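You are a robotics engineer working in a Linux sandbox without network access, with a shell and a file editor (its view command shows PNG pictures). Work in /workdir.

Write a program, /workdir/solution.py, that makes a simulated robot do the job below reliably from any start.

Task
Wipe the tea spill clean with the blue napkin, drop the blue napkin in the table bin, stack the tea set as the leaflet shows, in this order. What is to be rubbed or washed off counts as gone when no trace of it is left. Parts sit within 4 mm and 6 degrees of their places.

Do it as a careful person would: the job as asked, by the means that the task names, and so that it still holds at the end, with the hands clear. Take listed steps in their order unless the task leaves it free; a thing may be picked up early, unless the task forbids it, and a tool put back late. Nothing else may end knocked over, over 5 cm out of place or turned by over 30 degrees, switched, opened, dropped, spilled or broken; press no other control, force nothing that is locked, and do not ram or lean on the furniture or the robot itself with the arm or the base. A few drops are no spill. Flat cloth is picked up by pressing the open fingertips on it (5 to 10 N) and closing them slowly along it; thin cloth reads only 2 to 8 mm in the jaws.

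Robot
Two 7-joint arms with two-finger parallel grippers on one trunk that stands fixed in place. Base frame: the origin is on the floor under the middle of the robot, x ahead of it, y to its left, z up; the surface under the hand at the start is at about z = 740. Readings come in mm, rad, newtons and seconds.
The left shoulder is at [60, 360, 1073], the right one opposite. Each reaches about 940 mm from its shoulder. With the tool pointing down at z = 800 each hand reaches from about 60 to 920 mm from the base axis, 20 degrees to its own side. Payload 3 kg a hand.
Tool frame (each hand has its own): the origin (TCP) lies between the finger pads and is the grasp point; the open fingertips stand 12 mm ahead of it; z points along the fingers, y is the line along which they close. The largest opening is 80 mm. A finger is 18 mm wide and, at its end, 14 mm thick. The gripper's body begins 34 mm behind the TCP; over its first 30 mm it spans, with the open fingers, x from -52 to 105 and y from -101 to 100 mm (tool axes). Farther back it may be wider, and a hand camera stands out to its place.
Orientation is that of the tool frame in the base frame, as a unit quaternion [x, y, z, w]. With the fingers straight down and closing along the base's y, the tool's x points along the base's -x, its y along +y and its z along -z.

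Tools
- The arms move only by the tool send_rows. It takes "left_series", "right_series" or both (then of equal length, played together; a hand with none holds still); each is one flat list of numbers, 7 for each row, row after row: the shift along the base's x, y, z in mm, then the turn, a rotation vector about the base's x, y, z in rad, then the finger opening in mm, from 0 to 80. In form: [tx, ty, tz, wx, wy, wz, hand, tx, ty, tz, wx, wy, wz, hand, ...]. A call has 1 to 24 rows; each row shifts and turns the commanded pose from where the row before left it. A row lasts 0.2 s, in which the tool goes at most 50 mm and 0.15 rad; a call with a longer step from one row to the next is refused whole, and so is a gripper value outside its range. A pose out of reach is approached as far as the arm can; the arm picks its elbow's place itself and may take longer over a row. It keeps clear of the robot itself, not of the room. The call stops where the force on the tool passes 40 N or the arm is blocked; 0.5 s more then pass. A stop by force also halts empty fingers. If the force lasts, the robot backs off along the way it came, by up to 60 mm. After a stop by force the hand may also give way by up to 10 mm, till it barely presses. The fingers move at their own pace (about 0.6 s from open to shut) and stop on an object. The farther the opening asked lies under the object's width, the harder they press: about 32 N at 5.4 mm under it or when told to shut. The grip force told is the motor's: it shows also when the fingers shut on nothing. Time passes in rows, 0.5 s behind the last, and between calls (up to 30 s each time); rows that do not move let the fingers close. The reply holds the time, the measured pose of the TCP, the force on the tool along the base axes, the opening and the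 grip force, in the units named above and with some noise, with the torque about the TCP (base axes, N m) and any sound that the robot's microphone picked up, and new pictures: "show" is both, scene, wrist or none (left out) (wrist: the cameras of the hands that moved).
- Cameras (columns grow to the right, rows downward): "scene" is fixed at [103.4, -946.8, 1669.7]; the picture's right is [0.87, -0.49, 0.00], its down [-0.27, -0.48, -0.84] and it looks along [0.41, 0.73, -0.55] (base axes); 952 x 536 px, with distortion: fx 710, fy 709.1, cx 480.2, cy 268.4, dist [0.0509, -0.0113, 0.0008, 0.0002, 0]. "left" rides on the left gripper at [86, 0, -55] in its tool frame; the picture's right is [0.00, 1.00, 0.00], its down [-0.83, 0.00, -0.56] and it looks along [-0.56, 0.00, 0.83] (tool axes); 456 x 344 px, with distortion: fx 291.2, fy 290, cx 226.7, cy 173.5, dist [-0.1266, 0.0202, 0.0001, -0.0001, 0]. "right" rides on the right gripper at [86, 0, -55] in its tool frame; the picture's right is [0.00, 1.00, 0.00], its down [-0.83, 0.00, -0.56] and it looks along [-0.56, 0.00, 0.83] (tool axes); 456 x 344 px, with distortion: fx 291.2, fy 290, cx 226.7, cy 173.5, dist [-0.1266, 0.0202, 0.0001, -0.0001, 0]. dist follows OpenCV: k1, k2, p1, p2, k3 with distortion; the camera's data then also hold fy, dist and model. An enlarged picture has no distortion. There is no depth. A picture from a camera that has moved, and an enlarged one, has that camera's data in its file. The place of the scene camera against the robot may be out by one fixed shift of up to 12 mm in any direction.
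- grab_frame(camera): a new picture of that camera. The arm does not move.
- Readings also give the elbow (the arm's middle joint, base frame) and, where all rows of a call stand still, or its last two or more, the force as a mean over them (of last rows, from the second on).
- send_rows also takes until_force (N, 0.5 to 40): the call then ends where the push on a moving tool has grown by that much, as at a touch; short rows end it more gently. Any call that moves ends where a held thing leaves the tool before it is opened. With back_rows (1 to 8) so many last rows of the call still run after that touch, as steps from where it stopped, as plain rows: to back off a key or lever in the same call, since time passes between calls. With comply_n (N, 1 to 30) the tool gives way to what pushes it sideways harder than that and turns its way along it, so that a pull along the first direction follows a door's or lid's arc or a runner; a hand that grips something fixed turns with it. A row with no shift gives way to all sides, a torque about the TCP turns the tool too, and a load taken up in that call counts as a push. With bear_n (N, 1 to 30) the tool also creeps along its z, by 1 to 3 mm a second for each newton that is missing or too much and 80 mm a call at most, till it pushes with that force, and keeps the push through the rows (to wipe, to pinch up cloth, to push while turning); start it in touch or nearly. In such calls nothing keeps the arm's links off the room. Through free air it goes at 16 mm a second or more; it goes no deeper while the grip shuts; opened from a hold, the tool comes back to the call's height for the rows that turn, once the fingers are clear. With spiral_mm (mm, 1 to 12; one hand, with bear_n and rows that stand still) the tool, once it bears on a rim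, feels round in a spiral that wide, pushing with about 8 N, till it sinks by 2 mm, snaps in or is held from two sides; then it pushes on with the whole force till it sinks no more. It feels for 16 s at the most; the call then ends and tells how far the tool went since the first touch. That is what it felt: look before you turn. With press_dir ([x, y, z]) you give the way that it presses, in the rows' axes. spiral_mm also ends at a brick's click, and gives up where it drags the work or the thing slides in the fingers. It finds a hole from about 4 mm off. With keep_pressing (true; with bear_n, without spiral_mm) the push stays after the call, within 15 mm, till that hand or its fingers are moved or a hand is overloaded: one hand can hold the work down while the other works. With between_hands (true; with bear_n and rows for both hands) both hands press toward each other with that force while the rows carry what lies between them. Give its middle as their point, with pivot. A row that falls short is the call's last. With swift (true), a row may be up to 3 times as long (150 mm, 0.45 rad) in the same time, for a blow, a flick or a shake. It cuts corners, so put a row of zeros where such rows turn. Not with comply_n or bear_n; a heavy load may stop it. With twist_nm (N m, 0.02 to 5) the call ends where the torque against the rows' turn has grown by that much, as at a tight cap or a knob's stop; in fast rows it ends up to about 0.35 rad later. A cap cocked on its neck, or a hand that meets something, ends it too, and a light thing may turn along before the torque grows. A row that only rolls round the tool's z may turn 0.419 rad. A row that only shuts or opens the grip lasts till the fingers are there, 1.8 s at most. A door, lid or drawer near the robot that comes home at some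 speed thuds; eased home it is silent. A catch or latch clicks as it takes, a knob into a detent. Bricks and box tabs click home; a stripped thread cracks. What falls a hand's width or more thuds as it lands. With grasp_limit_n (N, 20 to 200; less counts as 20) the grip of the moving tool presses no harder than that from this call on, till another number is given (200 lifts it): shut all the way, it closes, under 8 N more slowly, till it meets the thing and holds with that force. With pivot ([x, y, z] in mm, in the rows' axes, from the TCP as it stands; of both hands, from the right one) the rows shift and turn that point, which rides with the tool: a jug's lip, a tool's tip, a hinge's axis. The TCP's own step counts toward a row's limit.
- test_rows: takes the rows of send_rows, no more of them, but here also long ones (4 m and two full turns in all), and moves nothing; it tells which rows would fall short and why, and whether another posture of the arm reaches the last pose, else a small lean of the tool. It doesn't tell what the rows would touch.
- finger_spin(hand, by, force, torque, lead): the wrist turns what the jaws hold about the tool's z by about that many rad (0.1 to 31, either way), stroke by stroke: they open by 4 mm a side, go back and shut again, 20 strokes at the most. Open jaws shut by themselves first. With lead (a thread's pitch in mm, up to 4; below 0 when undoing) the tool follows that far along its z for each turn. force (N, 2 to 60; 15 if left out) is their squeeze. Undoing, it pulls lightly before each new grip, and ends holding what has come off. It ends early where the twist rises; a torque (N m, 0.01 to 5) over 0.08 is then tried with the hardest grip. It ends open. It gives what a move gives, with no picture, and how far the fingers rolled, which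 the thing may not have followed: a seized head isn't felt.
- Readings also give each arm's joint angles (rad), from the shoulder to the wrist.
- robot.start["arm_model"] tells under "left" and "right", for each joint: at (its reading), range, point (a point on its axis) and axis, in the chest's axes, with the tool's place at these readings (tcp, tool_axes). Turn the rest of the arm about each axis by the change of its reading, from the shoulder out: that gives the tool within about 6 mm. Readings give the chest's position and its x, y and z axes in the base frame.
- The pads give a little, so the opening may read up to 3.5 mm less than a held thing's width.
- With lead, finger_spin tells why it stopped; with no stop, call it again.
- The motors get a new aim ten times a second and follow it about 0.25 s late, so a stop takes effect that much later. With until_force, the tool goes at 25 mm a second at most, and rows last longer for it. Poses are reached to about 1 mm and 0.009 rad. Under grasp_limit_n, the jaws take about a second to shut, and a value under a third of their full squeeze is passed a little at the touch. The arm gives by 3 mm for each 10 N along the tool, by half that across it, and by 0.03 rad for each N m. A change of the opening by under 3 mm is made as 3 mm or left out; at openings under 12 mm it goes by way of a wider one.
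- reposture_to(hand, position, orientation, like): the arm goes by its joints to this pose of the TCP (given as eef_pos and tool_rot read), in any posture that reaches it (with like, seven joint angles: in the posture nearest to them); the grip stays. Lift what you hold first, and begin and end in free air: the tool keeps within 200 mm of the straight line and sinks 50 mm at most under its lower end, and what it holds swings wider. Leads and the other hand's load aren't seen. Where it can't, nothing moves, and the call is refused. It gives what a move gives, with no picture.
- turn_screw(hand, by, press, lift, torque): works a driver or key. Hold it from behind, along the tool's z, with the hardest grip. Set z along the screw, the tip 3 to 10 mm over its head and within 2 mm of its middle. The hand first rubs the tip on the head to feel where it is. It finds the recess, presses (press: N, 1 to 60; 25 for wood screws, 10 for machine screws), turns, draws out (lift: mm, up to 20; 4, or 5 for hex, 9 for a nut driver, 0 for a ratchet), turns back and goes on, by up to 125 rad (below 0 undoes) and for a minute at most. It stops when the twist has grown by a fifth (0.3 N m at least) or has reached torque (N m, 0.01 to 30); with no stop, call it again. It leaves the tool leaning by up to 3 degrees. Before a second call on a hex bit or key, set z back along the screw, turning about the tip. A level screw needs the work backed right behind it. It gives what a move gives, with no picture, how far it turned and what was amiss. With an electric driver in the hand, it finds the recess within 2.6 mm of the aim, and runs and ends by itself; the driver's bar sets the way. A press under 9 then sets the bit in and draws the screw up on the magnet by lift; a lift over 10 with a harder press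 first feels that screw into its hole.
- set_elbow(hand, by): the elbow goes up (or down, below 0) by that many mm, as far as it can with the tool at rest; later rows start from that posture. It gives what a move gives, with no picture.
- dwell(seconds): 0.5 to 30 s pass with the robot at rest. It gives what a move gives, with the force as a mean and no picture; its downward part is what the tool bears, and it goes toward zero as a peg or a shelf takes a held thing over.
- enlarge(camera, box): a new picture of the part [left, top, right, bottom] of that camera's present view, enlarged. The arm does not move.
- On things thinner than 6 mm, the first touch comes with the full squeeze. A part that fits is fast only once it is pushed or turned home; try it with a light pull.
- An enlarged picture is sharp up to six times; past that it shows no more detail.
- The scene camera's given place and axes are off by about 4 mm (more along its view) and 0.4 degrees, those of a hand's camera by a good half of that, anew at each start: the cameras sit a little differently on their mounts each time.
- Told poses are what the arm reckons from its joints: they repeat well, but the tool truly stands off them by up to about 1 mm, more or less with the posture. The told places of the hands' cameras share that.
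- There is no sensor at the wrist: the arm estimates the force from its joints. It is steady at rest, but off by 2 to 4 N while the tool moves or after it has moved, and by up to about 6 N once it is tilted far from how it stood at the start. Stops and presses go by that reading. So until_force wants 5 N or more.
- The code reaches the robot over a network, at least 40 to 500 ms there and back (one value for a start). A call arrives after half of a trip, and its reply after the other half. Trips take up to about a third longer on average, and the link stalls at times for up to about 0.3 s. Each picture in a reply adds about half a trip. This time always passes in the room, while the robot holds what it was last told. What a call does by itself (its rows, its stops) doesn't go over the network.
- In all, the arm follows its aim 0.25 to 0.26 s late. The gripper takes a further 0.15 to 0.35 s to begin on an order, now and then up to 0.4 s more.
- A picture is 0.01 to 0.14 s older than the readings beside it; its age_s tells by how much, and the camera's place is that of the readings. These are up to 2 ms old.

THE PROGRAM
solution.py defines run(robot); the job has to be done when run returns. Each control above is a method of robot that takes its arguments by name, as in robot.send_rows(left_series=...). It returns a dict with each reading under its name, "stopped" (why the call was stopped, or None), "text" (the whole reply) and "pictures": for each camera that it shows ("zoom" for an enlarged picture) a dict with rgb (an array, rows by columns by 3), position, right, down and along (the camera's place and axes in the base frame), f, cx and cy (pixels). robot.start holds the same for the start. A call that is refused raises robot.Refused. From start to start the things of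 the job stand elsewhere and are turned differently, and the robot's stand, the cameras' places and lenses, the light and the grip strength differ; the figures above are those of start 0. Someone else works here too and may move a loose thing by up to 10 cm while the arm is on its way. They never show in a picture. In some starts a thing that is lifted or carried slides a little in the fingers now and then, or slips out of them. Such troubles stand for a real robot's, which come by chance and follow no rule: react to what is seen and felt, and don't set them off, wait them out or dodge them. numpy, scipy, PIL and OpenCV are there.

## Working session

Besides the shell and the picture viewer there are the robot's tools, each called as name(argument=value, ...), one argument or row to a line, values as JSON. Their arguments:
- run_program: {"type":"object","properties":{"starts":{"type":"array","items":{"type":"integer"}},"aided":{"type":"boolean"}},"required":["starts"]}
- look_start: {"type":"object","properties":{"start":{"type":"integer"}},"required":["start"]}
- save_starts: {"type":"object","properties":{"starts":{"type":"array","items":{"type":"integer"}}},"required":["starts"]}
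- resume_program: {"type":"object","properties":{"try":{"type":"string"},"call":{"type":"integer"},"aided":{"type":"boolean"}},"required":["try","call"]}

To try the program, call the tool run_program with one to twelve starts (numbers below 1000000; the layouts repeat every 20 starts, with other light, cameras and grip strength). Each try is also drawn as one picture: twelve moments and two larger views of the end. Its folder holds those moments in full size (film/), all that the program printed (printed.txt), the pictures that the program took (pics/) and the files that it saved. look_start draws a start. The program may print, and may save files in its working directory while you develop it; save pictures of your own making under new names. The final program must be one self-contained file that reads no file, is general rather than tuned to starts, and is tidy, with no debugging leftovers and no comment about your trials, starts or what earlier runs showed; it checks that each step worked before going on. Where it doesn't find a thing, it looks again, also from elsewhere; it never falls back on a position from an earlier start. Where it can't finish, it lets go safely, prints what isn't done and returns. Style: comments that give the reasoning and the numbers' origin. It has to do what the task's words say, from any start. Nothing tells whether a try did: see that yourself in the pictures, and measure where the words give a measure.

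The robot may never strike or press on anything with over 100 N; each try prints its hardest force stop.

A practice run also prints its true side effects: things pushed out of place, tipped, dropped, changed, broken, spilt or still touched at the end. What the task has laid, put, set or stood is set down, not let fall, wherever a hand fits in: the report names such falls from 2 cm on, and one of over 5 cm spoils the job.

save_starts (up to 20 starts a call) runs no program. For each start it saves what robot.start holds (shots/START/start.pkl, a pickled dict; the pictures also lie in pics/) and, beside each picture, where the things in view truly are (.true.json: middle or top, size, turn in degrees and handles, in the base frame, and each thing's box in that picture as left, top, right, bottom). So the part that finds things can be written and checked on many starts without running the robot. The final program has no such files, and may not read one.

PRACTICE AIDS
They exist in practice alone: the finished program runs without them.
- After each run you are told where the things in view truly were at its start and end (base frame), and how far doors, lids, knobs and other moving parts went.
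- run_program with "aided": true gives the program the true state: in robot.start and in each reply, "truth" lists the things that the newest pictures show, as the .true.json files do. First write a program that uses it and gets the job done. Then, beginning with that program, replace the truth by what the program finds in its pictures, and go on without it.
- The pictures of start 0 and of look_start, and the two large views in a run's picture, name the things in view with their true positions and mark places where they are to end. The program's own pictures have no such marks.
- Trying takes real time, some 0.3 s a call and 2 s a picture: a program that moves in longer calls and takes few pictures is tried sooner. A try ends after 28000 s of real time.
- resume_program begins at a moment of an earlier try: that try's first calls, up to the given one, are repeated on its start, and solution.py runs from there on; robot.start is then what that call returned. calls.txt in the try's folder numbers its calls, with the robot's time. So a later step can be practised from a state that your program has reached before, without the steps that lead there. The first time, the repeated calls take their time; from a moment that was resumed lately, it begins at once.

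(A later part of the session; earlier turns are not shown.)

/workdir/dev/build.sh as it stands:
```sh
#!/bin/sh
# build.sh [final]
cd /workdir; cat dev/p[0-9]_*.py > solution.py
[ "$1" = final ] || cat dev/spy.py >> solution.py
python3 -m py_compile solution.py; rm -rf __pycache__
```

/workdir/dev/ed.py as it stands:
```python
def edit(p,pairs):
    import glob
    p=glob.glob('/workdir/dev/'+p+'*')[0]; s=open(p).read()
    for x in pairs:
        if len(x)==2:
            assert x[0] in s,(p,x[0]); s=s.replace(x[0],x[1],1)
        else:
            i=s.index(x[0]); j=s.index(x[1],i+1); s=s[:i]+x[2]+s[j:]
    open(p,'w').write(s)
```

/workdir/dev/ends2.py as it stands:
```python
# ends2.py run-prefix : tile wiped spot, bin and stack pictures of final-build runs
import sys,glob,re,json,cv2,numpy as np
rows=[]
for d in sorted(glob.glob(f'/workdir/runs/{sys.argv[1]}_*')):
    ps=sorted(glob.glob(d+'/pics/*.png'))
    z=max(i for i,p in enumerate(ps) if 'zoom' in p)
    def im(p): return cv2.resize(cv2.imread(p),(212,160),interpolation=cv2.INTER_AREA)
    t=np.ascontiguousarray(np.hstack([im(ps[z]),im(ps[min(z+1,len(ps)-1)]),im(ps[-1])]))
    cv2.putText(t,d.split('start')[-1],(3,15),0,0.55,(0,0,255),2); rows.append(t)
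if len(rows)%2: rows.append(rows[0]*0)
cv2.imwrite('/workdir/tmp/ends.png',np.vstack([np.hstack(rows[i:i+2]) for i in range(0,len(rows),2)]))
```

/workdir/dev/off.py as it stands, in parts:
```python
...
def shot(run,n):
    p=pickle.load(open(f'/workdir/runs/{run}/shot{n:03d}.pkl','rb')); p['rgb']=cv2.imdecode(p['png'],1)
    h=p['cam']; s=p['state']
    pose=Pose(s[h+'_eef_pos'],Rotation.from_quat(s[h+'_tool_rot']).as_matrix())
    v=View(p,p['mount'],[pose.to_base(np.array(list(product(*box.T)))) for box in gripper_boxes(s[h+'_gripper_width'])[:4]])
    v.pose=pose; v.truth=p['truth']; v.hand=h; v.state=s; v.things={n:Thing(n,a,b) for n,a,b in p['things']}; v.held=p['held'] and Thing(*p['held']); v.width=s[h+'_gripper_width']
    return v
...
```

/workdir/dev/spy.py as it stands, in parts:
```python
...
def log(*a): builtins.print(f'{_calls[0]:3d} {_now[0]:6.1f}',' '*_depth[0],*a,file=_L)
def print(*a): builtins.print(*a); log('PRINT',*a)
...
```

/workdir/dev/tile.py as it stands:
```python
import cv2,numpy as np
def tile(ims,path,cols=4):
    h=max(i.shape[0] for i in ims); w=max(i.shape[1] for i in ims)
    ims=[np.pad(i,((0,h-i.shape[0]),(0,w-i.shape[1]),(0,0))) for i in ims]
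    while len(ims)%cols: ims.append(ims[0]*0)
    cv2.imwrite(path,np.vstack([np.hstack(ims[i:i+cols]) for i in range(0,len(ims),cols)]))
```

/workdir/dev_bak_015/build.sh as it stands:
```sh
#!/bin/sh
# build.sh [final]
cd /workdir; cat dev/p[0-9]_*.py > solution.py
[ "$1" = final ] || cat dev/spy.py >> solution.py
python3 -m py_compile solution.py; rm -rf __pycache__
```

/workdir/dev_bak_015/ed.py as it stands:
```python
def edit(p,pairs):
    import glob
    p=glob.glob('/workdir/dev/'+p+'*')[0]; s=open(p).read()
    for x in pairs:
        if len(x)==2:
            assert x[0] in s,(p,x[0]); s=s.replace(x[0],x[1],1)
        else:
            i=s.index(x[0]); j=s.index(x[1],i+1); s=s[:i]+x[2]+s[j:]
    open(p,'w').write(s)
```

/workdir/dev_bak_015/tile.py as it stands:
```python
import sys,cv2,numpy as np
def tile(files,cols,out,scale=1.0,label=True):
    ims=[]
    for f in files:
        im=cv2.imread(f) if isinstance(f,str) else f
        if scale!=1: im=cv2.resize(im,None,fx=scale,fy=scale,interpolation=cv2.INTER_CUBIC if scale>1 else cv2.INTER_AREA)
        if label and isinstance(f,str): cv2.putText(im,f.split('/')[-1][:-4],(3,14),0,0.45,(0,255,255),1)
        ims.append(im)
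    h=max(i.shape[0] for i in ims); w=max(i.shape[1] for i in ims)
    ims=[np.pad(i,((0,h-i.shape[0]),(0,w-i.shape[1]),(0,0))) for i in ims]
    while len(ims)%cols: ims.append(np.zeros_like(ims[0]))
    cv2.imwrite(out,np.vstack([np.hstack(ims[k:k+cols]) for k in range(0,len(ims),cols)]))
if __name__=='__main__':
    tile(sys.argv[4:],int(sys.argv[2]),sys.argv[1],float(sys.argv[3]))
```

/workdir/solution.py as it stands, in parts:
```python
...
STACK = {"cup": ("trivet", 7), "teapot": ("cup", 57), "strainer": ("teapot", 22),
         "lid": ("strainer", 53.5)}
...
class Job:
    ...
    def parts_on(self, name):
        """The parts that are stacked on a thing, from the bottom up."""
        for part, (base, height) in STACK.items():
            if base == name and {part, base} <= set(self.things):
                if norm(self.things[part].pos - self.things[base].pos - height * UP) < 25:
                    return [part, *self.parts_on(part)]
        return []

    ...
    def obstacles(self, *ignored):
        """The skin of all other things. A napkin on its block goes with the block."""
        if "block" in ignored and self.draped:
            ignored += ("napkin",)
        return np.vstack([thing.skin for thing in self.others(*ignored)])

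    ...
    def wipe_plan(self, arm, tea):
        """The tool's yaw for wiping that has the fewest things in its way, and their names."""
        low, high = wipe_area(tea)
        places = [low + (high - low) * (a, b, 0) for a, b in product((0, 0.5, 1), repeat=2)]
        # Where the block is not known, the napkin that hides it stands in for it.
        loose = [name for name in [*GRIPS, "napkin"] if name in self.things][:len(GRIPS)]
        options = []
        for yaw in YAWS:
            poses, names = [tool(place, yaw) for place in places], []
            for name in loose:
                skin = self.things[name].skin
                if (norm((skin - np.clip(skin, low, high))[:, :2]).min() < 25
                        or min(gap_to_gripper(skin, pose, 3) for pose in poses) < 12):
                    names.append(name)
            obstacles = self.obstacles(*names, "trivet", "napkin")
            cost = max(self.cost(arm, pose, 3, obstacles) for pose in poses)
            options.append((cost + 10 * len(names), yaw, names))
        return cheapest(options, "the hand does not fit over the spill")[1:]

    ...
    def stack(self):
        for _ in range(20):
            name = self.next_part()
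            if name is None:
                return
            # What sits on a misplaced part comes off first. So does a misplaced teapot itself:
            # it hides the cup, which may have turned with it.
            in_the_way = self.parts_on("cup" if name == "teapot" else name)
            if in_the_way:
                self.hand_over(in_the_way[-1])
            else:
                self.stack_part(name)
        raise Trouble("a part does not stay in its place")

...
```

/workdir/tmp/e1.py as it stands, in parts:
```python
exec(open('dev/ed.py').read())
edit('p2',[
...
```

```bash
cd /workdir && f(){ tr -s ' ' | sed 's/cpu.*//; s/\.0\b//g' | grep -v "measure #\|next_part\|see_load" | cut -c1-135; }
awk '$1>=150 && $1<=163' runs/039_start234/log.txt | f; grep -h "truth moved" runs/039_start2{34,27,20,26,38,51,30}/log.txt | f | head -12
python - <<'EOF'
import re,glob,numpy as np
W=[]
for f in sorted(glob.glob('/workdir/runs/0[23]*/log.txt')):
    L=open(f).read().split('\n')
    for i,l in enumerate(L):
        if re.search(r' lift \w+ strainer',l) and 'intool' in L[i-1]:
            w=[float(re.search(r'w ([\d.]+)',x)[1]) for x in L[i-1:i+2] if ' w ' in x]; W.append((f.split('/')[-2],w))
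print(len(W),[x for x in W if min(x[1])<15.3 or max(x[1])>16.7])
EOF
python - <<'EOF'
import sys; sys.dont_write_bytecode=True; sys.path.insert(0,'/workdir/dev')
from off import *
tile([shot('039_start234',n).rgb[...,::-1] for n in (26,27,28)],'/workdir/tmp/cmp2.png',3)
EOF
```

```text
152 219.5 = True strainer[773.5 135.3 826.4] y33.7 t0 sup 0.83 true [774. 136.] z[826, 888] yaw 23 tilt 0 
155 223.6 lower 887.50 4
156 225.5 = False [773.9 135.5 887.5] F[0, 1.4, 0.9] 
157 226.9 = w 16.4 intool [ 0.1 -0. 61.2] 
157 226.9 lift left strainer[772.7 134.1 827.3] y33.6 t0
158 228.4 truth moved tea cup [774, 118, 780] -> [781, 117, 780] -87 0
158 228.4 truth moved teapot [774, 137, 841] -> [780, 135, 841] -88 0
158 228.4 . w 13.6 0 z 960.2 F [0.6, 1.6, -1.6]
159 228.4 = 0.00 #27 strainer[774. 135.7 899. ] y33.7 t0 w 13.6 true [777. 135.] z[899, 966] yaw 25 tilt 4 
159 228.4 set_down left strainer[772.7 134.1 827.3] y33.6 t0
160 229.9 . w 13.6 0 z 961.2 F [0.8, 1.1, -1.4]
161 230.7 . w 13.6 0.2 z 959.8 F [0.7, 1.3, -0.3]
162 230.7 = 0.00 #28 strainer[772.6 133.8 898.6] y33.6 t0 w 13.6 true [775. 133.] z[899, 966] yaw 25 tilt 4 
163 232.1 . w 13.6 0 z 961 F [1, 1.9, -0.4]
158 228.4 truth moved tea cup [774, 118, 780] -> [781, 117, 780] -87 0
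158 228.4 truth moved teapot [774, 137, 841] -> [780, 135, 841] -88 0
213 297.6 truth moved tea strainer [771, 137, 936] -> [788, 135, 896] 51 42
118 174.8 truth moved tea strainer [613, -196, 771] -> [605, -267, 771] 158 0
119 175.6 truth moved tea strainer [605, -267, 771] -> [603, -281, 771] 158 0
 34 45.8 truth moved tea cup [602, 34, 773] -> [620, 91, 773] 105 0
 35 46.6 truth moved tea cup [620, 91, 773] -> [630, 124, 773] 104 0
103 [('021_start112', [15.2, 15.2]), ('021_start115', [15.1, 15.1]), ('021_start122', [15.2, 15.4]), ('033_start148', [15.2, 15.2]), ('033_start152', [14.2, 14.4]), ('033_start153', [13.3, 13.4]), ('033_start170', [14.7, 14.7]), ('038_start255', [15.1, 15.1]), ('039_start220', [15.1, 15.3]), ('039_start220', [14.9, 14.9]), ('039_start220', [15.1, 15.1]), ('039_start220', [14.7, 14.7]), ('039_start220', [14.7, 14.7]), ('039_start220', [15.1, 15.1]), ('039_start224', [15.1, 15.1]), ('039_start224', [14.7, 14.8]), ('039_start224', [14.8, 14.8]), ('039_start224', [15.0, 15.0]), ('039_start224', [14.7, 14.7]), ('039_start224', [14.8, 14.8]), ('039_start226', [14.5, 14.5]), ('039_start226', [15.2, 15.2]), ('039_start238', [14.7, 14.7])]
```

View /workdir/tmp/cmp2.png

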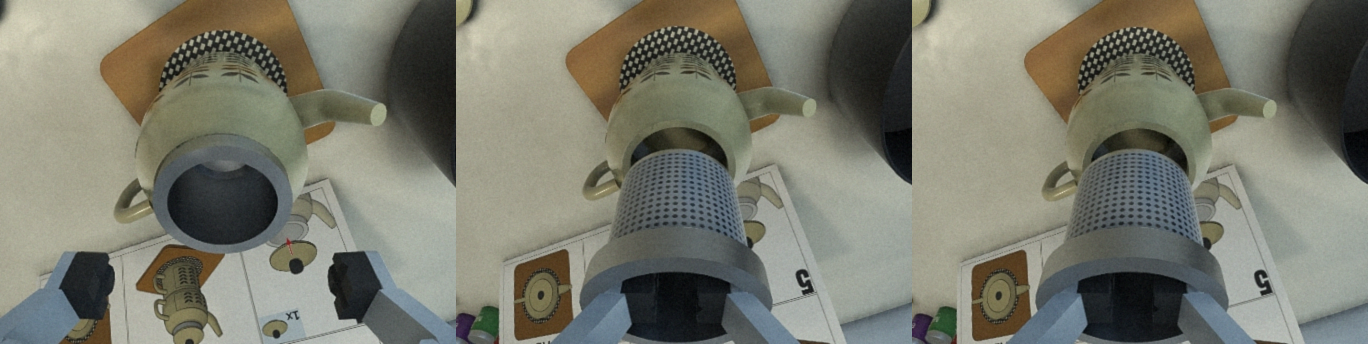

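```bash
cd /workdir && python - <<'EOF'
exec(open('dev/ed.py').read())
edit('p5',[('''            # What sits on a misplaced part comes off first. So does a misplaced teapot itself:
            # it hides the cup, which may have turned with it.
            in_the_way = self.parts_on("cup" if name == "teapot" else name)
''','''            # What sits on a misplaced part comes off first. So do a misplaced teapot or strainer
            # themselves: they hide what they sit in, and may drag it along as they come out.
            in_the_way = self.parts_on(STACK[name][0] if name in ("teapot", "strainer") else name)
'''),
('''            obstacles = self.obstacles(*names, "trivet", "napkin")
''','''            obstacles = self.obstacles(*names, "trivet", "napkin")  # wipe right up to the trivet
''')])
EOF
dev/build.sh final; awk 'length>100' solution.py; grep -c "development only\|forced\|_var" solution.py; wc -l solution.py; cp solution.py tmp/final_v5.py; diff tmp/final_v3.py solution.py | grep "^>" | cut -c3-; python -m pyflakes solution.py 2>&1 | head
```

```text
0
1611 solution.py
SPLASH = 70.0  # how far round a spill to look for drops: twice as far as it is long
def traces(view, point, things):
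    """The table points within `SPLASH` of a point at which a close picture shows tea."""
    square = grid(100, 0.5).reshape(401, 401, 3)
    patch, near = point + square, abs(square).max(2) <= SPLASH
    light, red, yellow, shown = view.tones_at(patch, things)
    if not shown[near].any():
    tea = shown & is_tea(*(tone - np.median(tone[shown & near]) for tone in (red, yellow)), 0.25)
    # Wood has the colour of tea and may stand off its noted place, so what joins it is wood too.
    wooden = [thing for thing in things if thing.name in ("block", "trivet")]
    wood = ndimage.binary_propagation(view.shows(patch) & ~view.shows(patch, wooden), mask=tea)
    # The finest drops only show against the table right round them, as 0.08 browner and 0.05
    # darker. Grain makes a third of that, but outlines make more, so only open table counts.
    browner, darker = (ndimage.white_tophat(ndimage.gaussian_filter(tone, 1.5), 17)
                       for tone in (red + yellow, -light))
    open_table = (ndimage.distance_transform_edt(shown, 0.5) > 12) & (norm(square) < 0.75 * SPLASH)
    drops = open_table & (browner > 0.06) & (darker > 0.03)
    return patch[(ndimage.binary_opening(tea) & near | drops) & ~ndimage.maximum_filter(wood, 13)]
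def wipe_area(tea):
    """Two opposite corners of what the fingertips sweep: all tea, and half a tip's width more."""
    return tea.min(0) + (-9, -9, 14), tea.max(0) + (9, 9, 14)


        self.tea = np.zeros((0, 3))  # the places that the spill was found to cover
        grip, obstacles = GRIPS[thing.name], self.obstacles(thing.name, "napkin")  # cloth gives way
        return traces(self.look_down(point, 220, point + grid(SPLASH, 20)), point, self.others())
    def wipe_plan(self, arm, tea):
        low, high = wipe_area(tea)
            obstacles = self.obstacles(*names, "trivet", "napkin")  # wipe right up to the trivet
            spots = self.free_spots(thing, thing.pos + (0, 50 * wiper.side, 0), spill)
            self.shift(name, spots, [wiper])
                # The newest look is the clearest, unless most of the tea is wiped or covered now.
                seen = self.tea_near(hint.mean(0))
                self.tea = seen if 2 * len(seen) > len(self.tea) else np.vstack([self.tea, seen])
                names = self.wipe_plan(arm, self.tea)[1]
    def rub(self, arm, tea):
        yaw, names = self.wipe_plan(arm, tea)
        low, high = wipe_area(tea)
        tea = self.tea
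            self.rub(arm, tea)
            tea = np.vstack([tea, left])
        # A speck that outlasts the spill by three rubs is a mark of the table or of the light.
        if len(left) > len(self.tea) / 50:
            raise Trouble("traces of tea are left")
        print("A speck near the spill does not rub off; taking it for a mark of the table.")
            # What sits on a misplaced part comes off first. So do a misplaced teapot or strainer
            # themselves: they hide what they sit in, and may drag it along as they come out.
            in_the_way = self.parts_on(STACK[name][0] if name in ("teapot", "strainer") else name)
python3.13: No module named pyflakes
```

run_program(
  starts=[300,301,302,303,304,305,306,307,308,309,310,311],
)

```text
start 300: the program ran to its end; ended at 425 s after 237 calls; force stops 0; side effects: none; picture: runs/040_start300/film.png
truly, at the start (base frame, mm): blue napkin middle [645.0, 265.0, 759.0], its own corners [[590.0, 317.0, 750.0], [590.0, 212.0, 752.0], [700.0, 212.0, 751.0], [700.0, 318.0, 751.0]], 100% lying open; tea spill middle [630.0, 125.0, 740.0], turned 0.0 degrees; square trivet middle [785.0, 57.0, 743.0], turned -95.0 degrees; tea cup middle [609.0, 20.0, 773.0], turned 61.0 degrees; teapot middle [774.0, -150.0, 777.0], turned -5.0 degrees; tea strainer middle [712.0, -309.0, 771.0], turned -23.0 degrees; teapot lid middle [554.0, -153.0, 756.0], turned 137.0 degrees
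truly, at the end (base frame, mm): square trivet middle [785.0, 57.0, 743.0], turned -95.0 degrees; tea cup middle [784.0, 40.0, 780.0], turned -95.0 degrees; teapot middle [786.0, 59.0, 841.0], turned -96.0 degrees; tea strainer middle [786.0, 56.0, 857.0], turned 1.0 degrees; teapot lid middle [786.0, 55.0, 897.0], turned 161.0 degrees
Done.

start 301: the program ran to its end; ended at 394 s after 242 calls; force stops 0; side effects: none; picture: runs/040_start301/film.png
truly, at the start (base frame, mm): blue napkin middle [645.0, 265.0, 759.0], its own corners [[590.0, 317.0, 750.0], [590.0, 212.0, 752.0], [700.0, 212.0, 751.0], [700.0, 318.0, 751.0]], 100% lying open; tea spill middle [630.0, 125.0, 740.0], turned 0.0 degrees; square trivet middle [780.0, 3.0, 743.0], turned -86.0 degrees; tea cup middle [600.0, 9.0, 773.0], turned -44.0 degrees; teapot middle [752.0, -239.0, 777.0], turned 119.0 degrees; tea strainer middle [594.0, -258.0, 771.0], turned 7.0 degrees; teapot lid middle [609.0, -140.0, 756.0], turned -31.0 degrees
truly, at the end (base frame, mm): square trivet middle [780.0, 3.0, 743.0], turned -86.0 degrees; tea cup middle [781.0, -14.0, 780.0], turned -86.0 degrees; teapot middle [780.0, 5.0, 841.0], turned -86.0 degrees; tea strainer middle [779.0, 3.0, 857.0], turned 27.0 degrees; teapot lid middle [779.0, 2.0, 897.0], turned -11.0 degrees
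Done.

start 302: the program ran to its end; ended at 456 s after 287 calls; force stops 0; side effects: none; picture: runs/040_start302/film.png
truly, at the start (base frame, mm): blue napkin middle [621.0, 52.0, 759.0], its own corners [[553.0, 87.0, 750.0], [583.0, -14.0, 752.0], [688.0, 18.0, 751.0], [658.0, 118.0, 751.0]], 100% lying open; square trivet middle [776.0, -53.0, 743.0], turned 179.0 degrees; tea cup middle [606.0, -80.0, 773.0], turned -53.0 degrees; teapot middle [789.0, -254.0, 777.0], turned -99.0 degrees; tea strainer middle [612.0, -343.0, 771.0], turned -14.0 degrees; teapot lid middle [669.0, -245.0, 756.0], turned -5.0 degrees
truly, at the end (base frame, mm): blue napkin middle [884.0, 192.0, 753.0], its own corners [[830.0, 160.0, 764.0], [919.0, 147.0, 747.0], [931.0, 227.0, 750.0], [848.0, 233.0, 746.0]], 53% lying open; table bin top [907.0, 181.0, 744.0], turned -7.0 degrees; square trivet middle [776.0, -53.0, 743.0], turned 179.0 degrees; tea cup middle [776.0, -70.0, 780.0], turned -91.0 degrees; teapot middle [776.0, -51.0, 841.0], turned -91.0 degrees; tea strainer middle [776.0, -54.0, 857.0], turned 0.0 degrees; teapot lid middle [777.0, -54.0, 897.0], turned 9.0 degrees
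Done.

start 303: the program ran to its end; ended at 510 s after 254 calls; force stops 0; side effects: none; picture: runs/040_start303/film.png
truly, at the start (base frame, mm): blue napkin middle [645.0, 365.0, 759.0], its own corners [[590.0, 417.0, 750.0], [590.0, 312.0, 752.0], [700.0, 312.0, 751.0], [700.0, 418.0, 751.0]], 100% lying open; square trivet middle [785.0, 119.0, 743.0], turned 98.0 degrees; tea cup middle [617.0, 214.0, 773.0], turned 170.0 degrees; teapot middle [731.0, -148.0, 777.0], turned -63.0 degrees; tea strainer middle [597.0, -85.0, 771.0], turned -103.0 degrees; teapot lid middle [616.0, 53.0, 756.0], turned 13.0 degrees
truly, at the end (base frame, mm): square trivet middle [785.0, 119.0, 743.0], turned 98.0 degrees; tea cup middle [787.0, 103.0, 780.0], turned -82.0 degrees; teapot middle [784.0, 122.0, 841.0], turned -82.0 degrees; tea strainer middle [785.0, 120.0, 857.0], turned -80.0 degrees; teapot lid middle [785.0, 120.0, 897.0], turned 20.0 degrees; napkin rest middle [645.0, 365.0, 751.0], turned -90.0 degrees
Done.

start 304: the program ran to its end; ended at 400 s after 240 calls; force stops 0; side effects: none; picture: runs/040_start304/film.png
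truly, at the start (base frame, mm): blue napkin middle [645.0, 265.0, 759.0], its own corners [[590.0, 317.0, 750.0], [590.0, 212.0, 752.0], [700.0, 212.0, 751.0], [700.0, 318.0, 751.0]], 100% lying open; tea spill middle [630.0, 125.0, 740.0], turned 0.0 degrees; square trivet middle [783.0, 15.0, 743.0], turned -93.0 degrees; tea cup middle [607.0, 18.0, 773.0], turned -55.0 degrees; teapot middle [780.0, -174.0, 777.0], turned -102.0 degrees; tea strainer middle [588.0, -304.0, 771.0], turned 51.0 degrees; teapot lid middle [603.0, -133.0, 756.0], turned -36.0 degrees; napkin rest middle [645.0, 265.0, 751.0], turned -90.0 degrees
truly, at the end (base frame, mm): square trivet middle [783.0, 15.0, 743.0], turned -93.0 degrees; tea cup middle [782.0, -1.0, 780.0], turned -93.0 degrees; teapot middle [784.0, 17.0, 841.0], turned -93.0 degrees; tea strainer middle [783.0, 14.0, 857.0], turned 64.0 degrees; teapot lid middle [782.0, 14.0, 897.0], turned -24.0 degrees
Done.

start 305: the program ran to its end; ended at 502 s after 289 calls; force stops 0; side effects: none; picture: runs/040_start305/film.png
truly, at the start (base frame, mm): blue napkin middle [645.0, 315.0, 759.0], its own corners [[590.0, 367.0, 750.0], [590.0, 262.0, 752.0], [700.0, 262.0, 751.0], [700.0, 368.0, 751.0]], 100% lying open; tea spill middle [630.0, 175.0, 740.0], turned 0.0 degrees; square trivet middle [803.0, 68.0, 743.0], turned -81.0 degrees; tea cup middle [611.0, 121.0, 773.0], turned -11.0 degrees; teapot middle [733.0, -135.0, 777.0], turned 58.0 degrees; tea strainer middle [583.0, -243.0, 771.0], turned -44.0 degrees; teapot lid middle [581.0, -35.0, 756.0], turned -12.0 degrees
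truly, at the end (base frame, mm): square trivet middle [803.0, 68.0, 743.0], turned -81.0 degrees; tea cup middle [806.0, 50.0, 780.0], turned -81.0 degrees; teapot middle [803.0, 69.0, 841.0], turned -81.0 degrees; tea strainer middle [804.0, 67.0, 857.0], turned -20.0 degrees; teapot lid middle [805.0, 68.0, 897.0], turned 11.0 degrees; napkin rest middle [645.0, 315.0, 751.0], turned -90.0 degrees
Trying to wipe the spill: the cup is not where it should be
Done.

start 306: the program ran to its end; ended at 386 s after 241 calls; force stops 0; side effects: none; picture: runs/040_start306/film.png
truly, at the start (base frame, mm): blue napkin middle [645.0, 265.0, 759.0], its own corners [[590.0, 317.0, 750.0], [590.0, 212.0, 752.0], [700.0, 212.0, 751.0], [700.0, 318.0, 751.0]], 100% lying open; tea spill middle [630.0, 125.0, 740.0], turned 0.0 degrees; square trivet middle [782.0, 47.0, 743.0], turned -96.0 degrees; tea cup middle [597.0, 73.0, 773.0], turned -42.0 degrees; teapot middle [737.0, -183.0, 777.0], turned -93.0 degrees; tea strainer middle [598.0, -249.0, 771.0], turned -46.0 degrees; teapot lid middle [605.0, -104.0, 756.0], turned -30.0 degrees; napkin rest middle [645.0, 265.0, 751.0], turned -90.0 degrees
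truly, at the end (base frame, mm): square trivet middle [782.0, 46.0, 743.0], turned -96.0 degrees; tea cup middle [779.0, 30.0, 780.0], turned -96.0 degrees; teapot middle [782.0, 49.0, 841.0], turned -96.0 degrees; tea strainer middle [782.0, 47.0, 857.0], turned -21.0 degrees; teapot lid middle [782.0, 47.0, 897.0], turned -6.0 degrees
Done.

start 307: the program ran to its end; ended at 404 s after 242 calls; force stops 0; side effects: none; picture: runs/040_start307/film.png
truly, at the start (base frame, mm): blue napkin middle [645.0, 265.0, 759.0], its own corners [[590.0, 317.0, 750.0], [590.0, 212.0, 752.0], [700.0, 212.0, 751.0], [700.0, 318.0, 751.0]], 100% lying open; tea spill middle [630.0, 125.0, 740.0], turned 0.0 degrees; square trivet middle [790.0, 9.0, 743.0], turned -91.0 degrees; tea cup middle [611.0, 67.0, 773.0], turned 115.0 degrees; teapot middle [754.0, -289.0, 777.0], turned 119.0 degrees; tea strainer middle [603.0, -298.0, 771.0], turned 32.0 degrees; teapot lid middle [642.0, -131.0, 756.0], turned 6.0 degrees
truly, at the end (base frame, mm): square trivet middle [790.0, 9.0, 743.0], turned -91.0 degrees; tea cup middle [792.0, -8.0, 780.0], turned -92.0 degrees; teapot middle [791.0, 11.0, 841.0], turned -91.0 degrees; tea strainer middle [792.0, 9.0, 857.0], turned 45.0 degrees; teapot lid middle [791.0, 9.0, 897.0], turned 17.0 degrees
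Done.

start 308: the program ran to its end; ended at 438 s after 289 calls; force stops 0; side effects: none; picture: runs/040_start308/film.png
truly, at the start (base frame, mm): blue napkin middle [645.0, 125.0, 759.0], its own corners [[578.0, 161.0, 750.0], [607.0, 59.0, 752.0], [712.0, 89.0, 751.0], [684.0, 191.0, 751.0]], 100% lying open; table bin top [803.0, 211.0, 744.0], turned 4.0 degrees; square trivet middle [803.0, -81.0, 743.0], turned 81.0 degrees; tea cup middle [619.0, -10.0, 773.0], turned -30.0 degrees; teapot middle [797.0, -300.0, 777.0], turned -27.0 degrees; tea strainer middle [595.0, -352.0, 771.0], turned -80.0 degrees; teapot lid middle [655.0, -147.0, 756.0], turned 7.0 degrees; table bin middle [803.0, 211.0, 790.0], turned 4.0 degrees
truly, at the end (base frame, mm): blue napkin middle [813.0, 210.0, 753.0], its own corners [[772.0, 240.0, 782.0], [772.0, 191.0, 744.0], [799.0, 163.0, 749.0], [866.0, 228.0, 751.0]], 50% lying open; table bin top [803.0, 211.0, 744.0], turned 4.0 degrees; square trivet middle [803.0, -81.0, 743.0], turned 81.0 degrees; tea cup middle [801.0, -97.0, 780.0], turned -99.0 degrees; teapot middle [805.0, -78.0, 841.0], turned -100.0 degrees; tea strainer middle [804.0, -80.0, 857.0], turned -59.0 degrees; teapot lid middle [803.0, -80.0, 897.0], turned -2.0 degrees
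Done.

start 309: the program ran to its end; ended at 427 s after 237 calls; force stops 0; side effects: none; picture: runs/040_start309/film.png
truly, at the start (base frame, mm): blue napkin middle [645.0, 215.0, 759.0], its own corners [[590.0, 267.0, 750.0], [590.0, 162.0, 752.0], [700.0, 162.0, 751.0], [700.0, 268.0, 751.0]], 100% lying open; tea spill middle [630.0, 75.0, 740.0], turned 0.0 degrees; table bin top [921.0, 244.0, 744.0], turned 1.0 degrees; square trivet middle [775.0, 15.0, 743.0], turned 175.0 degrees; tea cup middle [607.0, 5.0, 773.0], turned -117.0 degrees; teapot middle [775.0, -300.0, 777.0], turned 74.0 degrees; tea strainer middle [598.0, -296.0, 771.0], turned 67.0 degrees; teapot lid middle [645.0, -193.0, 756.0], turned -7.0 degrees
truly, at the end (base frame, mm): blue napkin middle [896.0, 245.0, 752.0], its own corners [[850.0, 204.0, 749.0], [922.0, 204.0, 744.0], [954.0, 268.0, 744.0], [869.0, 290.0, 747.0]], 52% lying open; table bin top [921.0, 244.0, 744.0], turned 1.0 degrees; square trivet middle [775.0, 15.0, 743.0], turned 175.0 degrees; tea cup middle [773.0, -2.0, 780.0], turned -96.0 degrees; teapot middle [775.0, 17.0, 841.0], turned -96.0 degrees; tea strainer middle [775.0, 16.0, 857.0], turned 76.0 degrees; teapot lid middle [774.0, 16.0, 897.0], turned 3.0 degrees
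Done.

start 310: the program ran to its end; ended at 352 s after 217 calls; force stops 0; side effects: none; picture: runs/040_start310/film.png
truly, at the start (base frame, mm): blue napkin middle [645.0, 365.0, 759.0], its own corners [[590.0, 417.0, 750.0], [590.0, 312.0, 752.0], [700.0, 312.0, 751.0], [700.0, 418.0, 751.0]], 100% lying open; tea spill middle [630.0, 225.0, 740.0], turned 0.0 degrees; square trivet middle [796.0, 151.0, 743.0], turned -94.0 degrees; tea cup middle [602.0, 34.0, 773.0], turned 104.0 degrees; teapot middle [744.0, -144.0, 777.0], turned -126.0 degrees; tea strainer middle [599.0, -112.0, 771.0], turned -22.0 degrees; teapot lid middle [601.0, -214.0, 756.0], turned 173.0 degrees
truly, at the end (base frame, mm): blue napkin middle [830.0, 379.0, 754.0], its own corners [[782.0, 373.0, 746.0], [846.0, 328.0, 775.0], [880.0, 389.0, 753.0], [788.0, 400.0, 744.0]], 45% lying open; square trivet middle [795.0, 151.0, 743.0], turned -94.0 degrees; tea cup middle [794.0, 134.0, 780.0], turned -94.0 degrees; teapot middle [795.0, 152.0, 841.0], turned -94.0 degrees; tea strainer middle [794.0, 150.0, 857.0], turned 5.0 degrees; teapot lid middle [794.0, 150.0, 897.0], turned -161.0 degrees; napkin rest middle [645.0, 365.0, 751.0], turned -90.0 degrees
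Done.

start 311: the program ran to its end; ended at 543 s after 294 calls; force stops 0; side effects: none; picture: runs/040_start311/film.png
truly, at the start (base frame, mm): blue napkin middle [771.0, 269.0, 759.0], its own corners [[755.0, 343.0, 750.0], [696.0, 256.0, 752.0], [787.0, 195.0, 751.0], [846.0, 282.0, 751.0]], 100% lying open; tea spill middle [630.0, 225.0, 740.0], turned 0.0 degrees; square trivet middle [789.0, 98.0, 743.0], turned -98.0 degrees; tea cup middle [606.0, 140.0, 773.0], turned -30.0 degrees; teapot middle [778.0, -112.0, 777.0], turned 125.0 degrees; tea strainer middle [613.0, -196.0, 771.0], turned 158.0 degrees; teapot lid middle [612.0, -19.0, 756.0], turned -8.0 degrees
truly, at the end (base frame, mm): blue napkin middle [924.0, 374.0, 750.0], its own corners [[893.0, 323.0, 744.0], [973.0, 353.0, 748.0], [978.0, 411.0, 746.0], [871.0, 400.0, 747.0]], 56% lying open; square trivet middle [789.0, 98.0, 743.0], turned -98.0 degrees; tea cup middle [787.0, 81.0, 780.0], turned -98.0 degrees; teapot middle [789.0, 99.0, 841.0], turned -98.0 degrees; tea strainer middle [788.0, 97.0, 857.0], turned -180.0 degrees; teapot lid middle [788.0, 96.0, 897.0], turned 13.0 degrees
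Done.
```

```bash
cd /workdir && cmp solution.py tmp/final_v5.py && python dev/ends2.py 040; ls; cat dev/judge.py | head -60
```

```text
dev
dev_bak_015
pics
runs
shots
solution.py
start0
tmp
import numpy as np
def judge(rows):
    for s,(t,c,p,st,l) in rows.items():
        u=lambda a:np.array([np.cos(np.radians(a)),np.sin(np.radians(a))])
        T=np.array(t[:2]); C=np.array(c[:2])-17*u(c[2]); P=np.array(p[:2])+2*u(p[2])
        w=lambda a:(a+45)%90-45
        print(s,'off mm cup/pot/strainer/lid',[round(float(np.linalg.norm(x-T)),1) for x in (C,P,np.array(st),np.array(l))],'turn cup/pot',w(c[2]-t[2]),w(p[2]-t[2]))
```

View /workdir/tmp/ends.png

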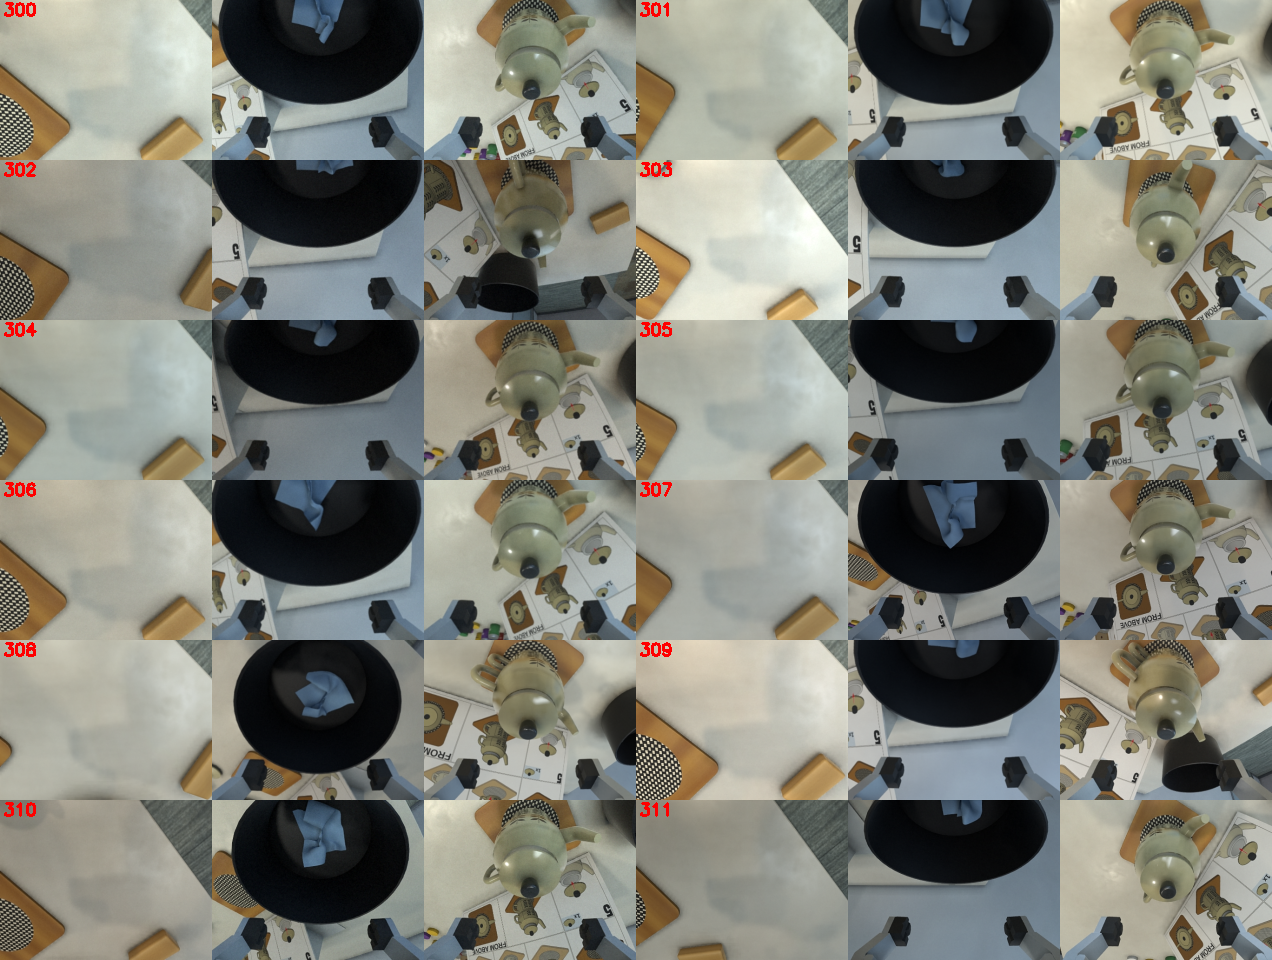

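```bash
cd /workdir && cmp solution.py tmp/final_v5.py && echo same; ls -la tmp/ends.png; ls runs | tail -15
```

```text
same
-rw-r--r-- 1 agent agent 1745697 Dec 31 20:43 tmp/ends.png
039_start234
039_start238
039_start251
040_start300
040_start301
040_start302
040_start303
040_start304
040_start305
040_start306
040_start307
040_start308
040_start309
040_start310
040_start311
```

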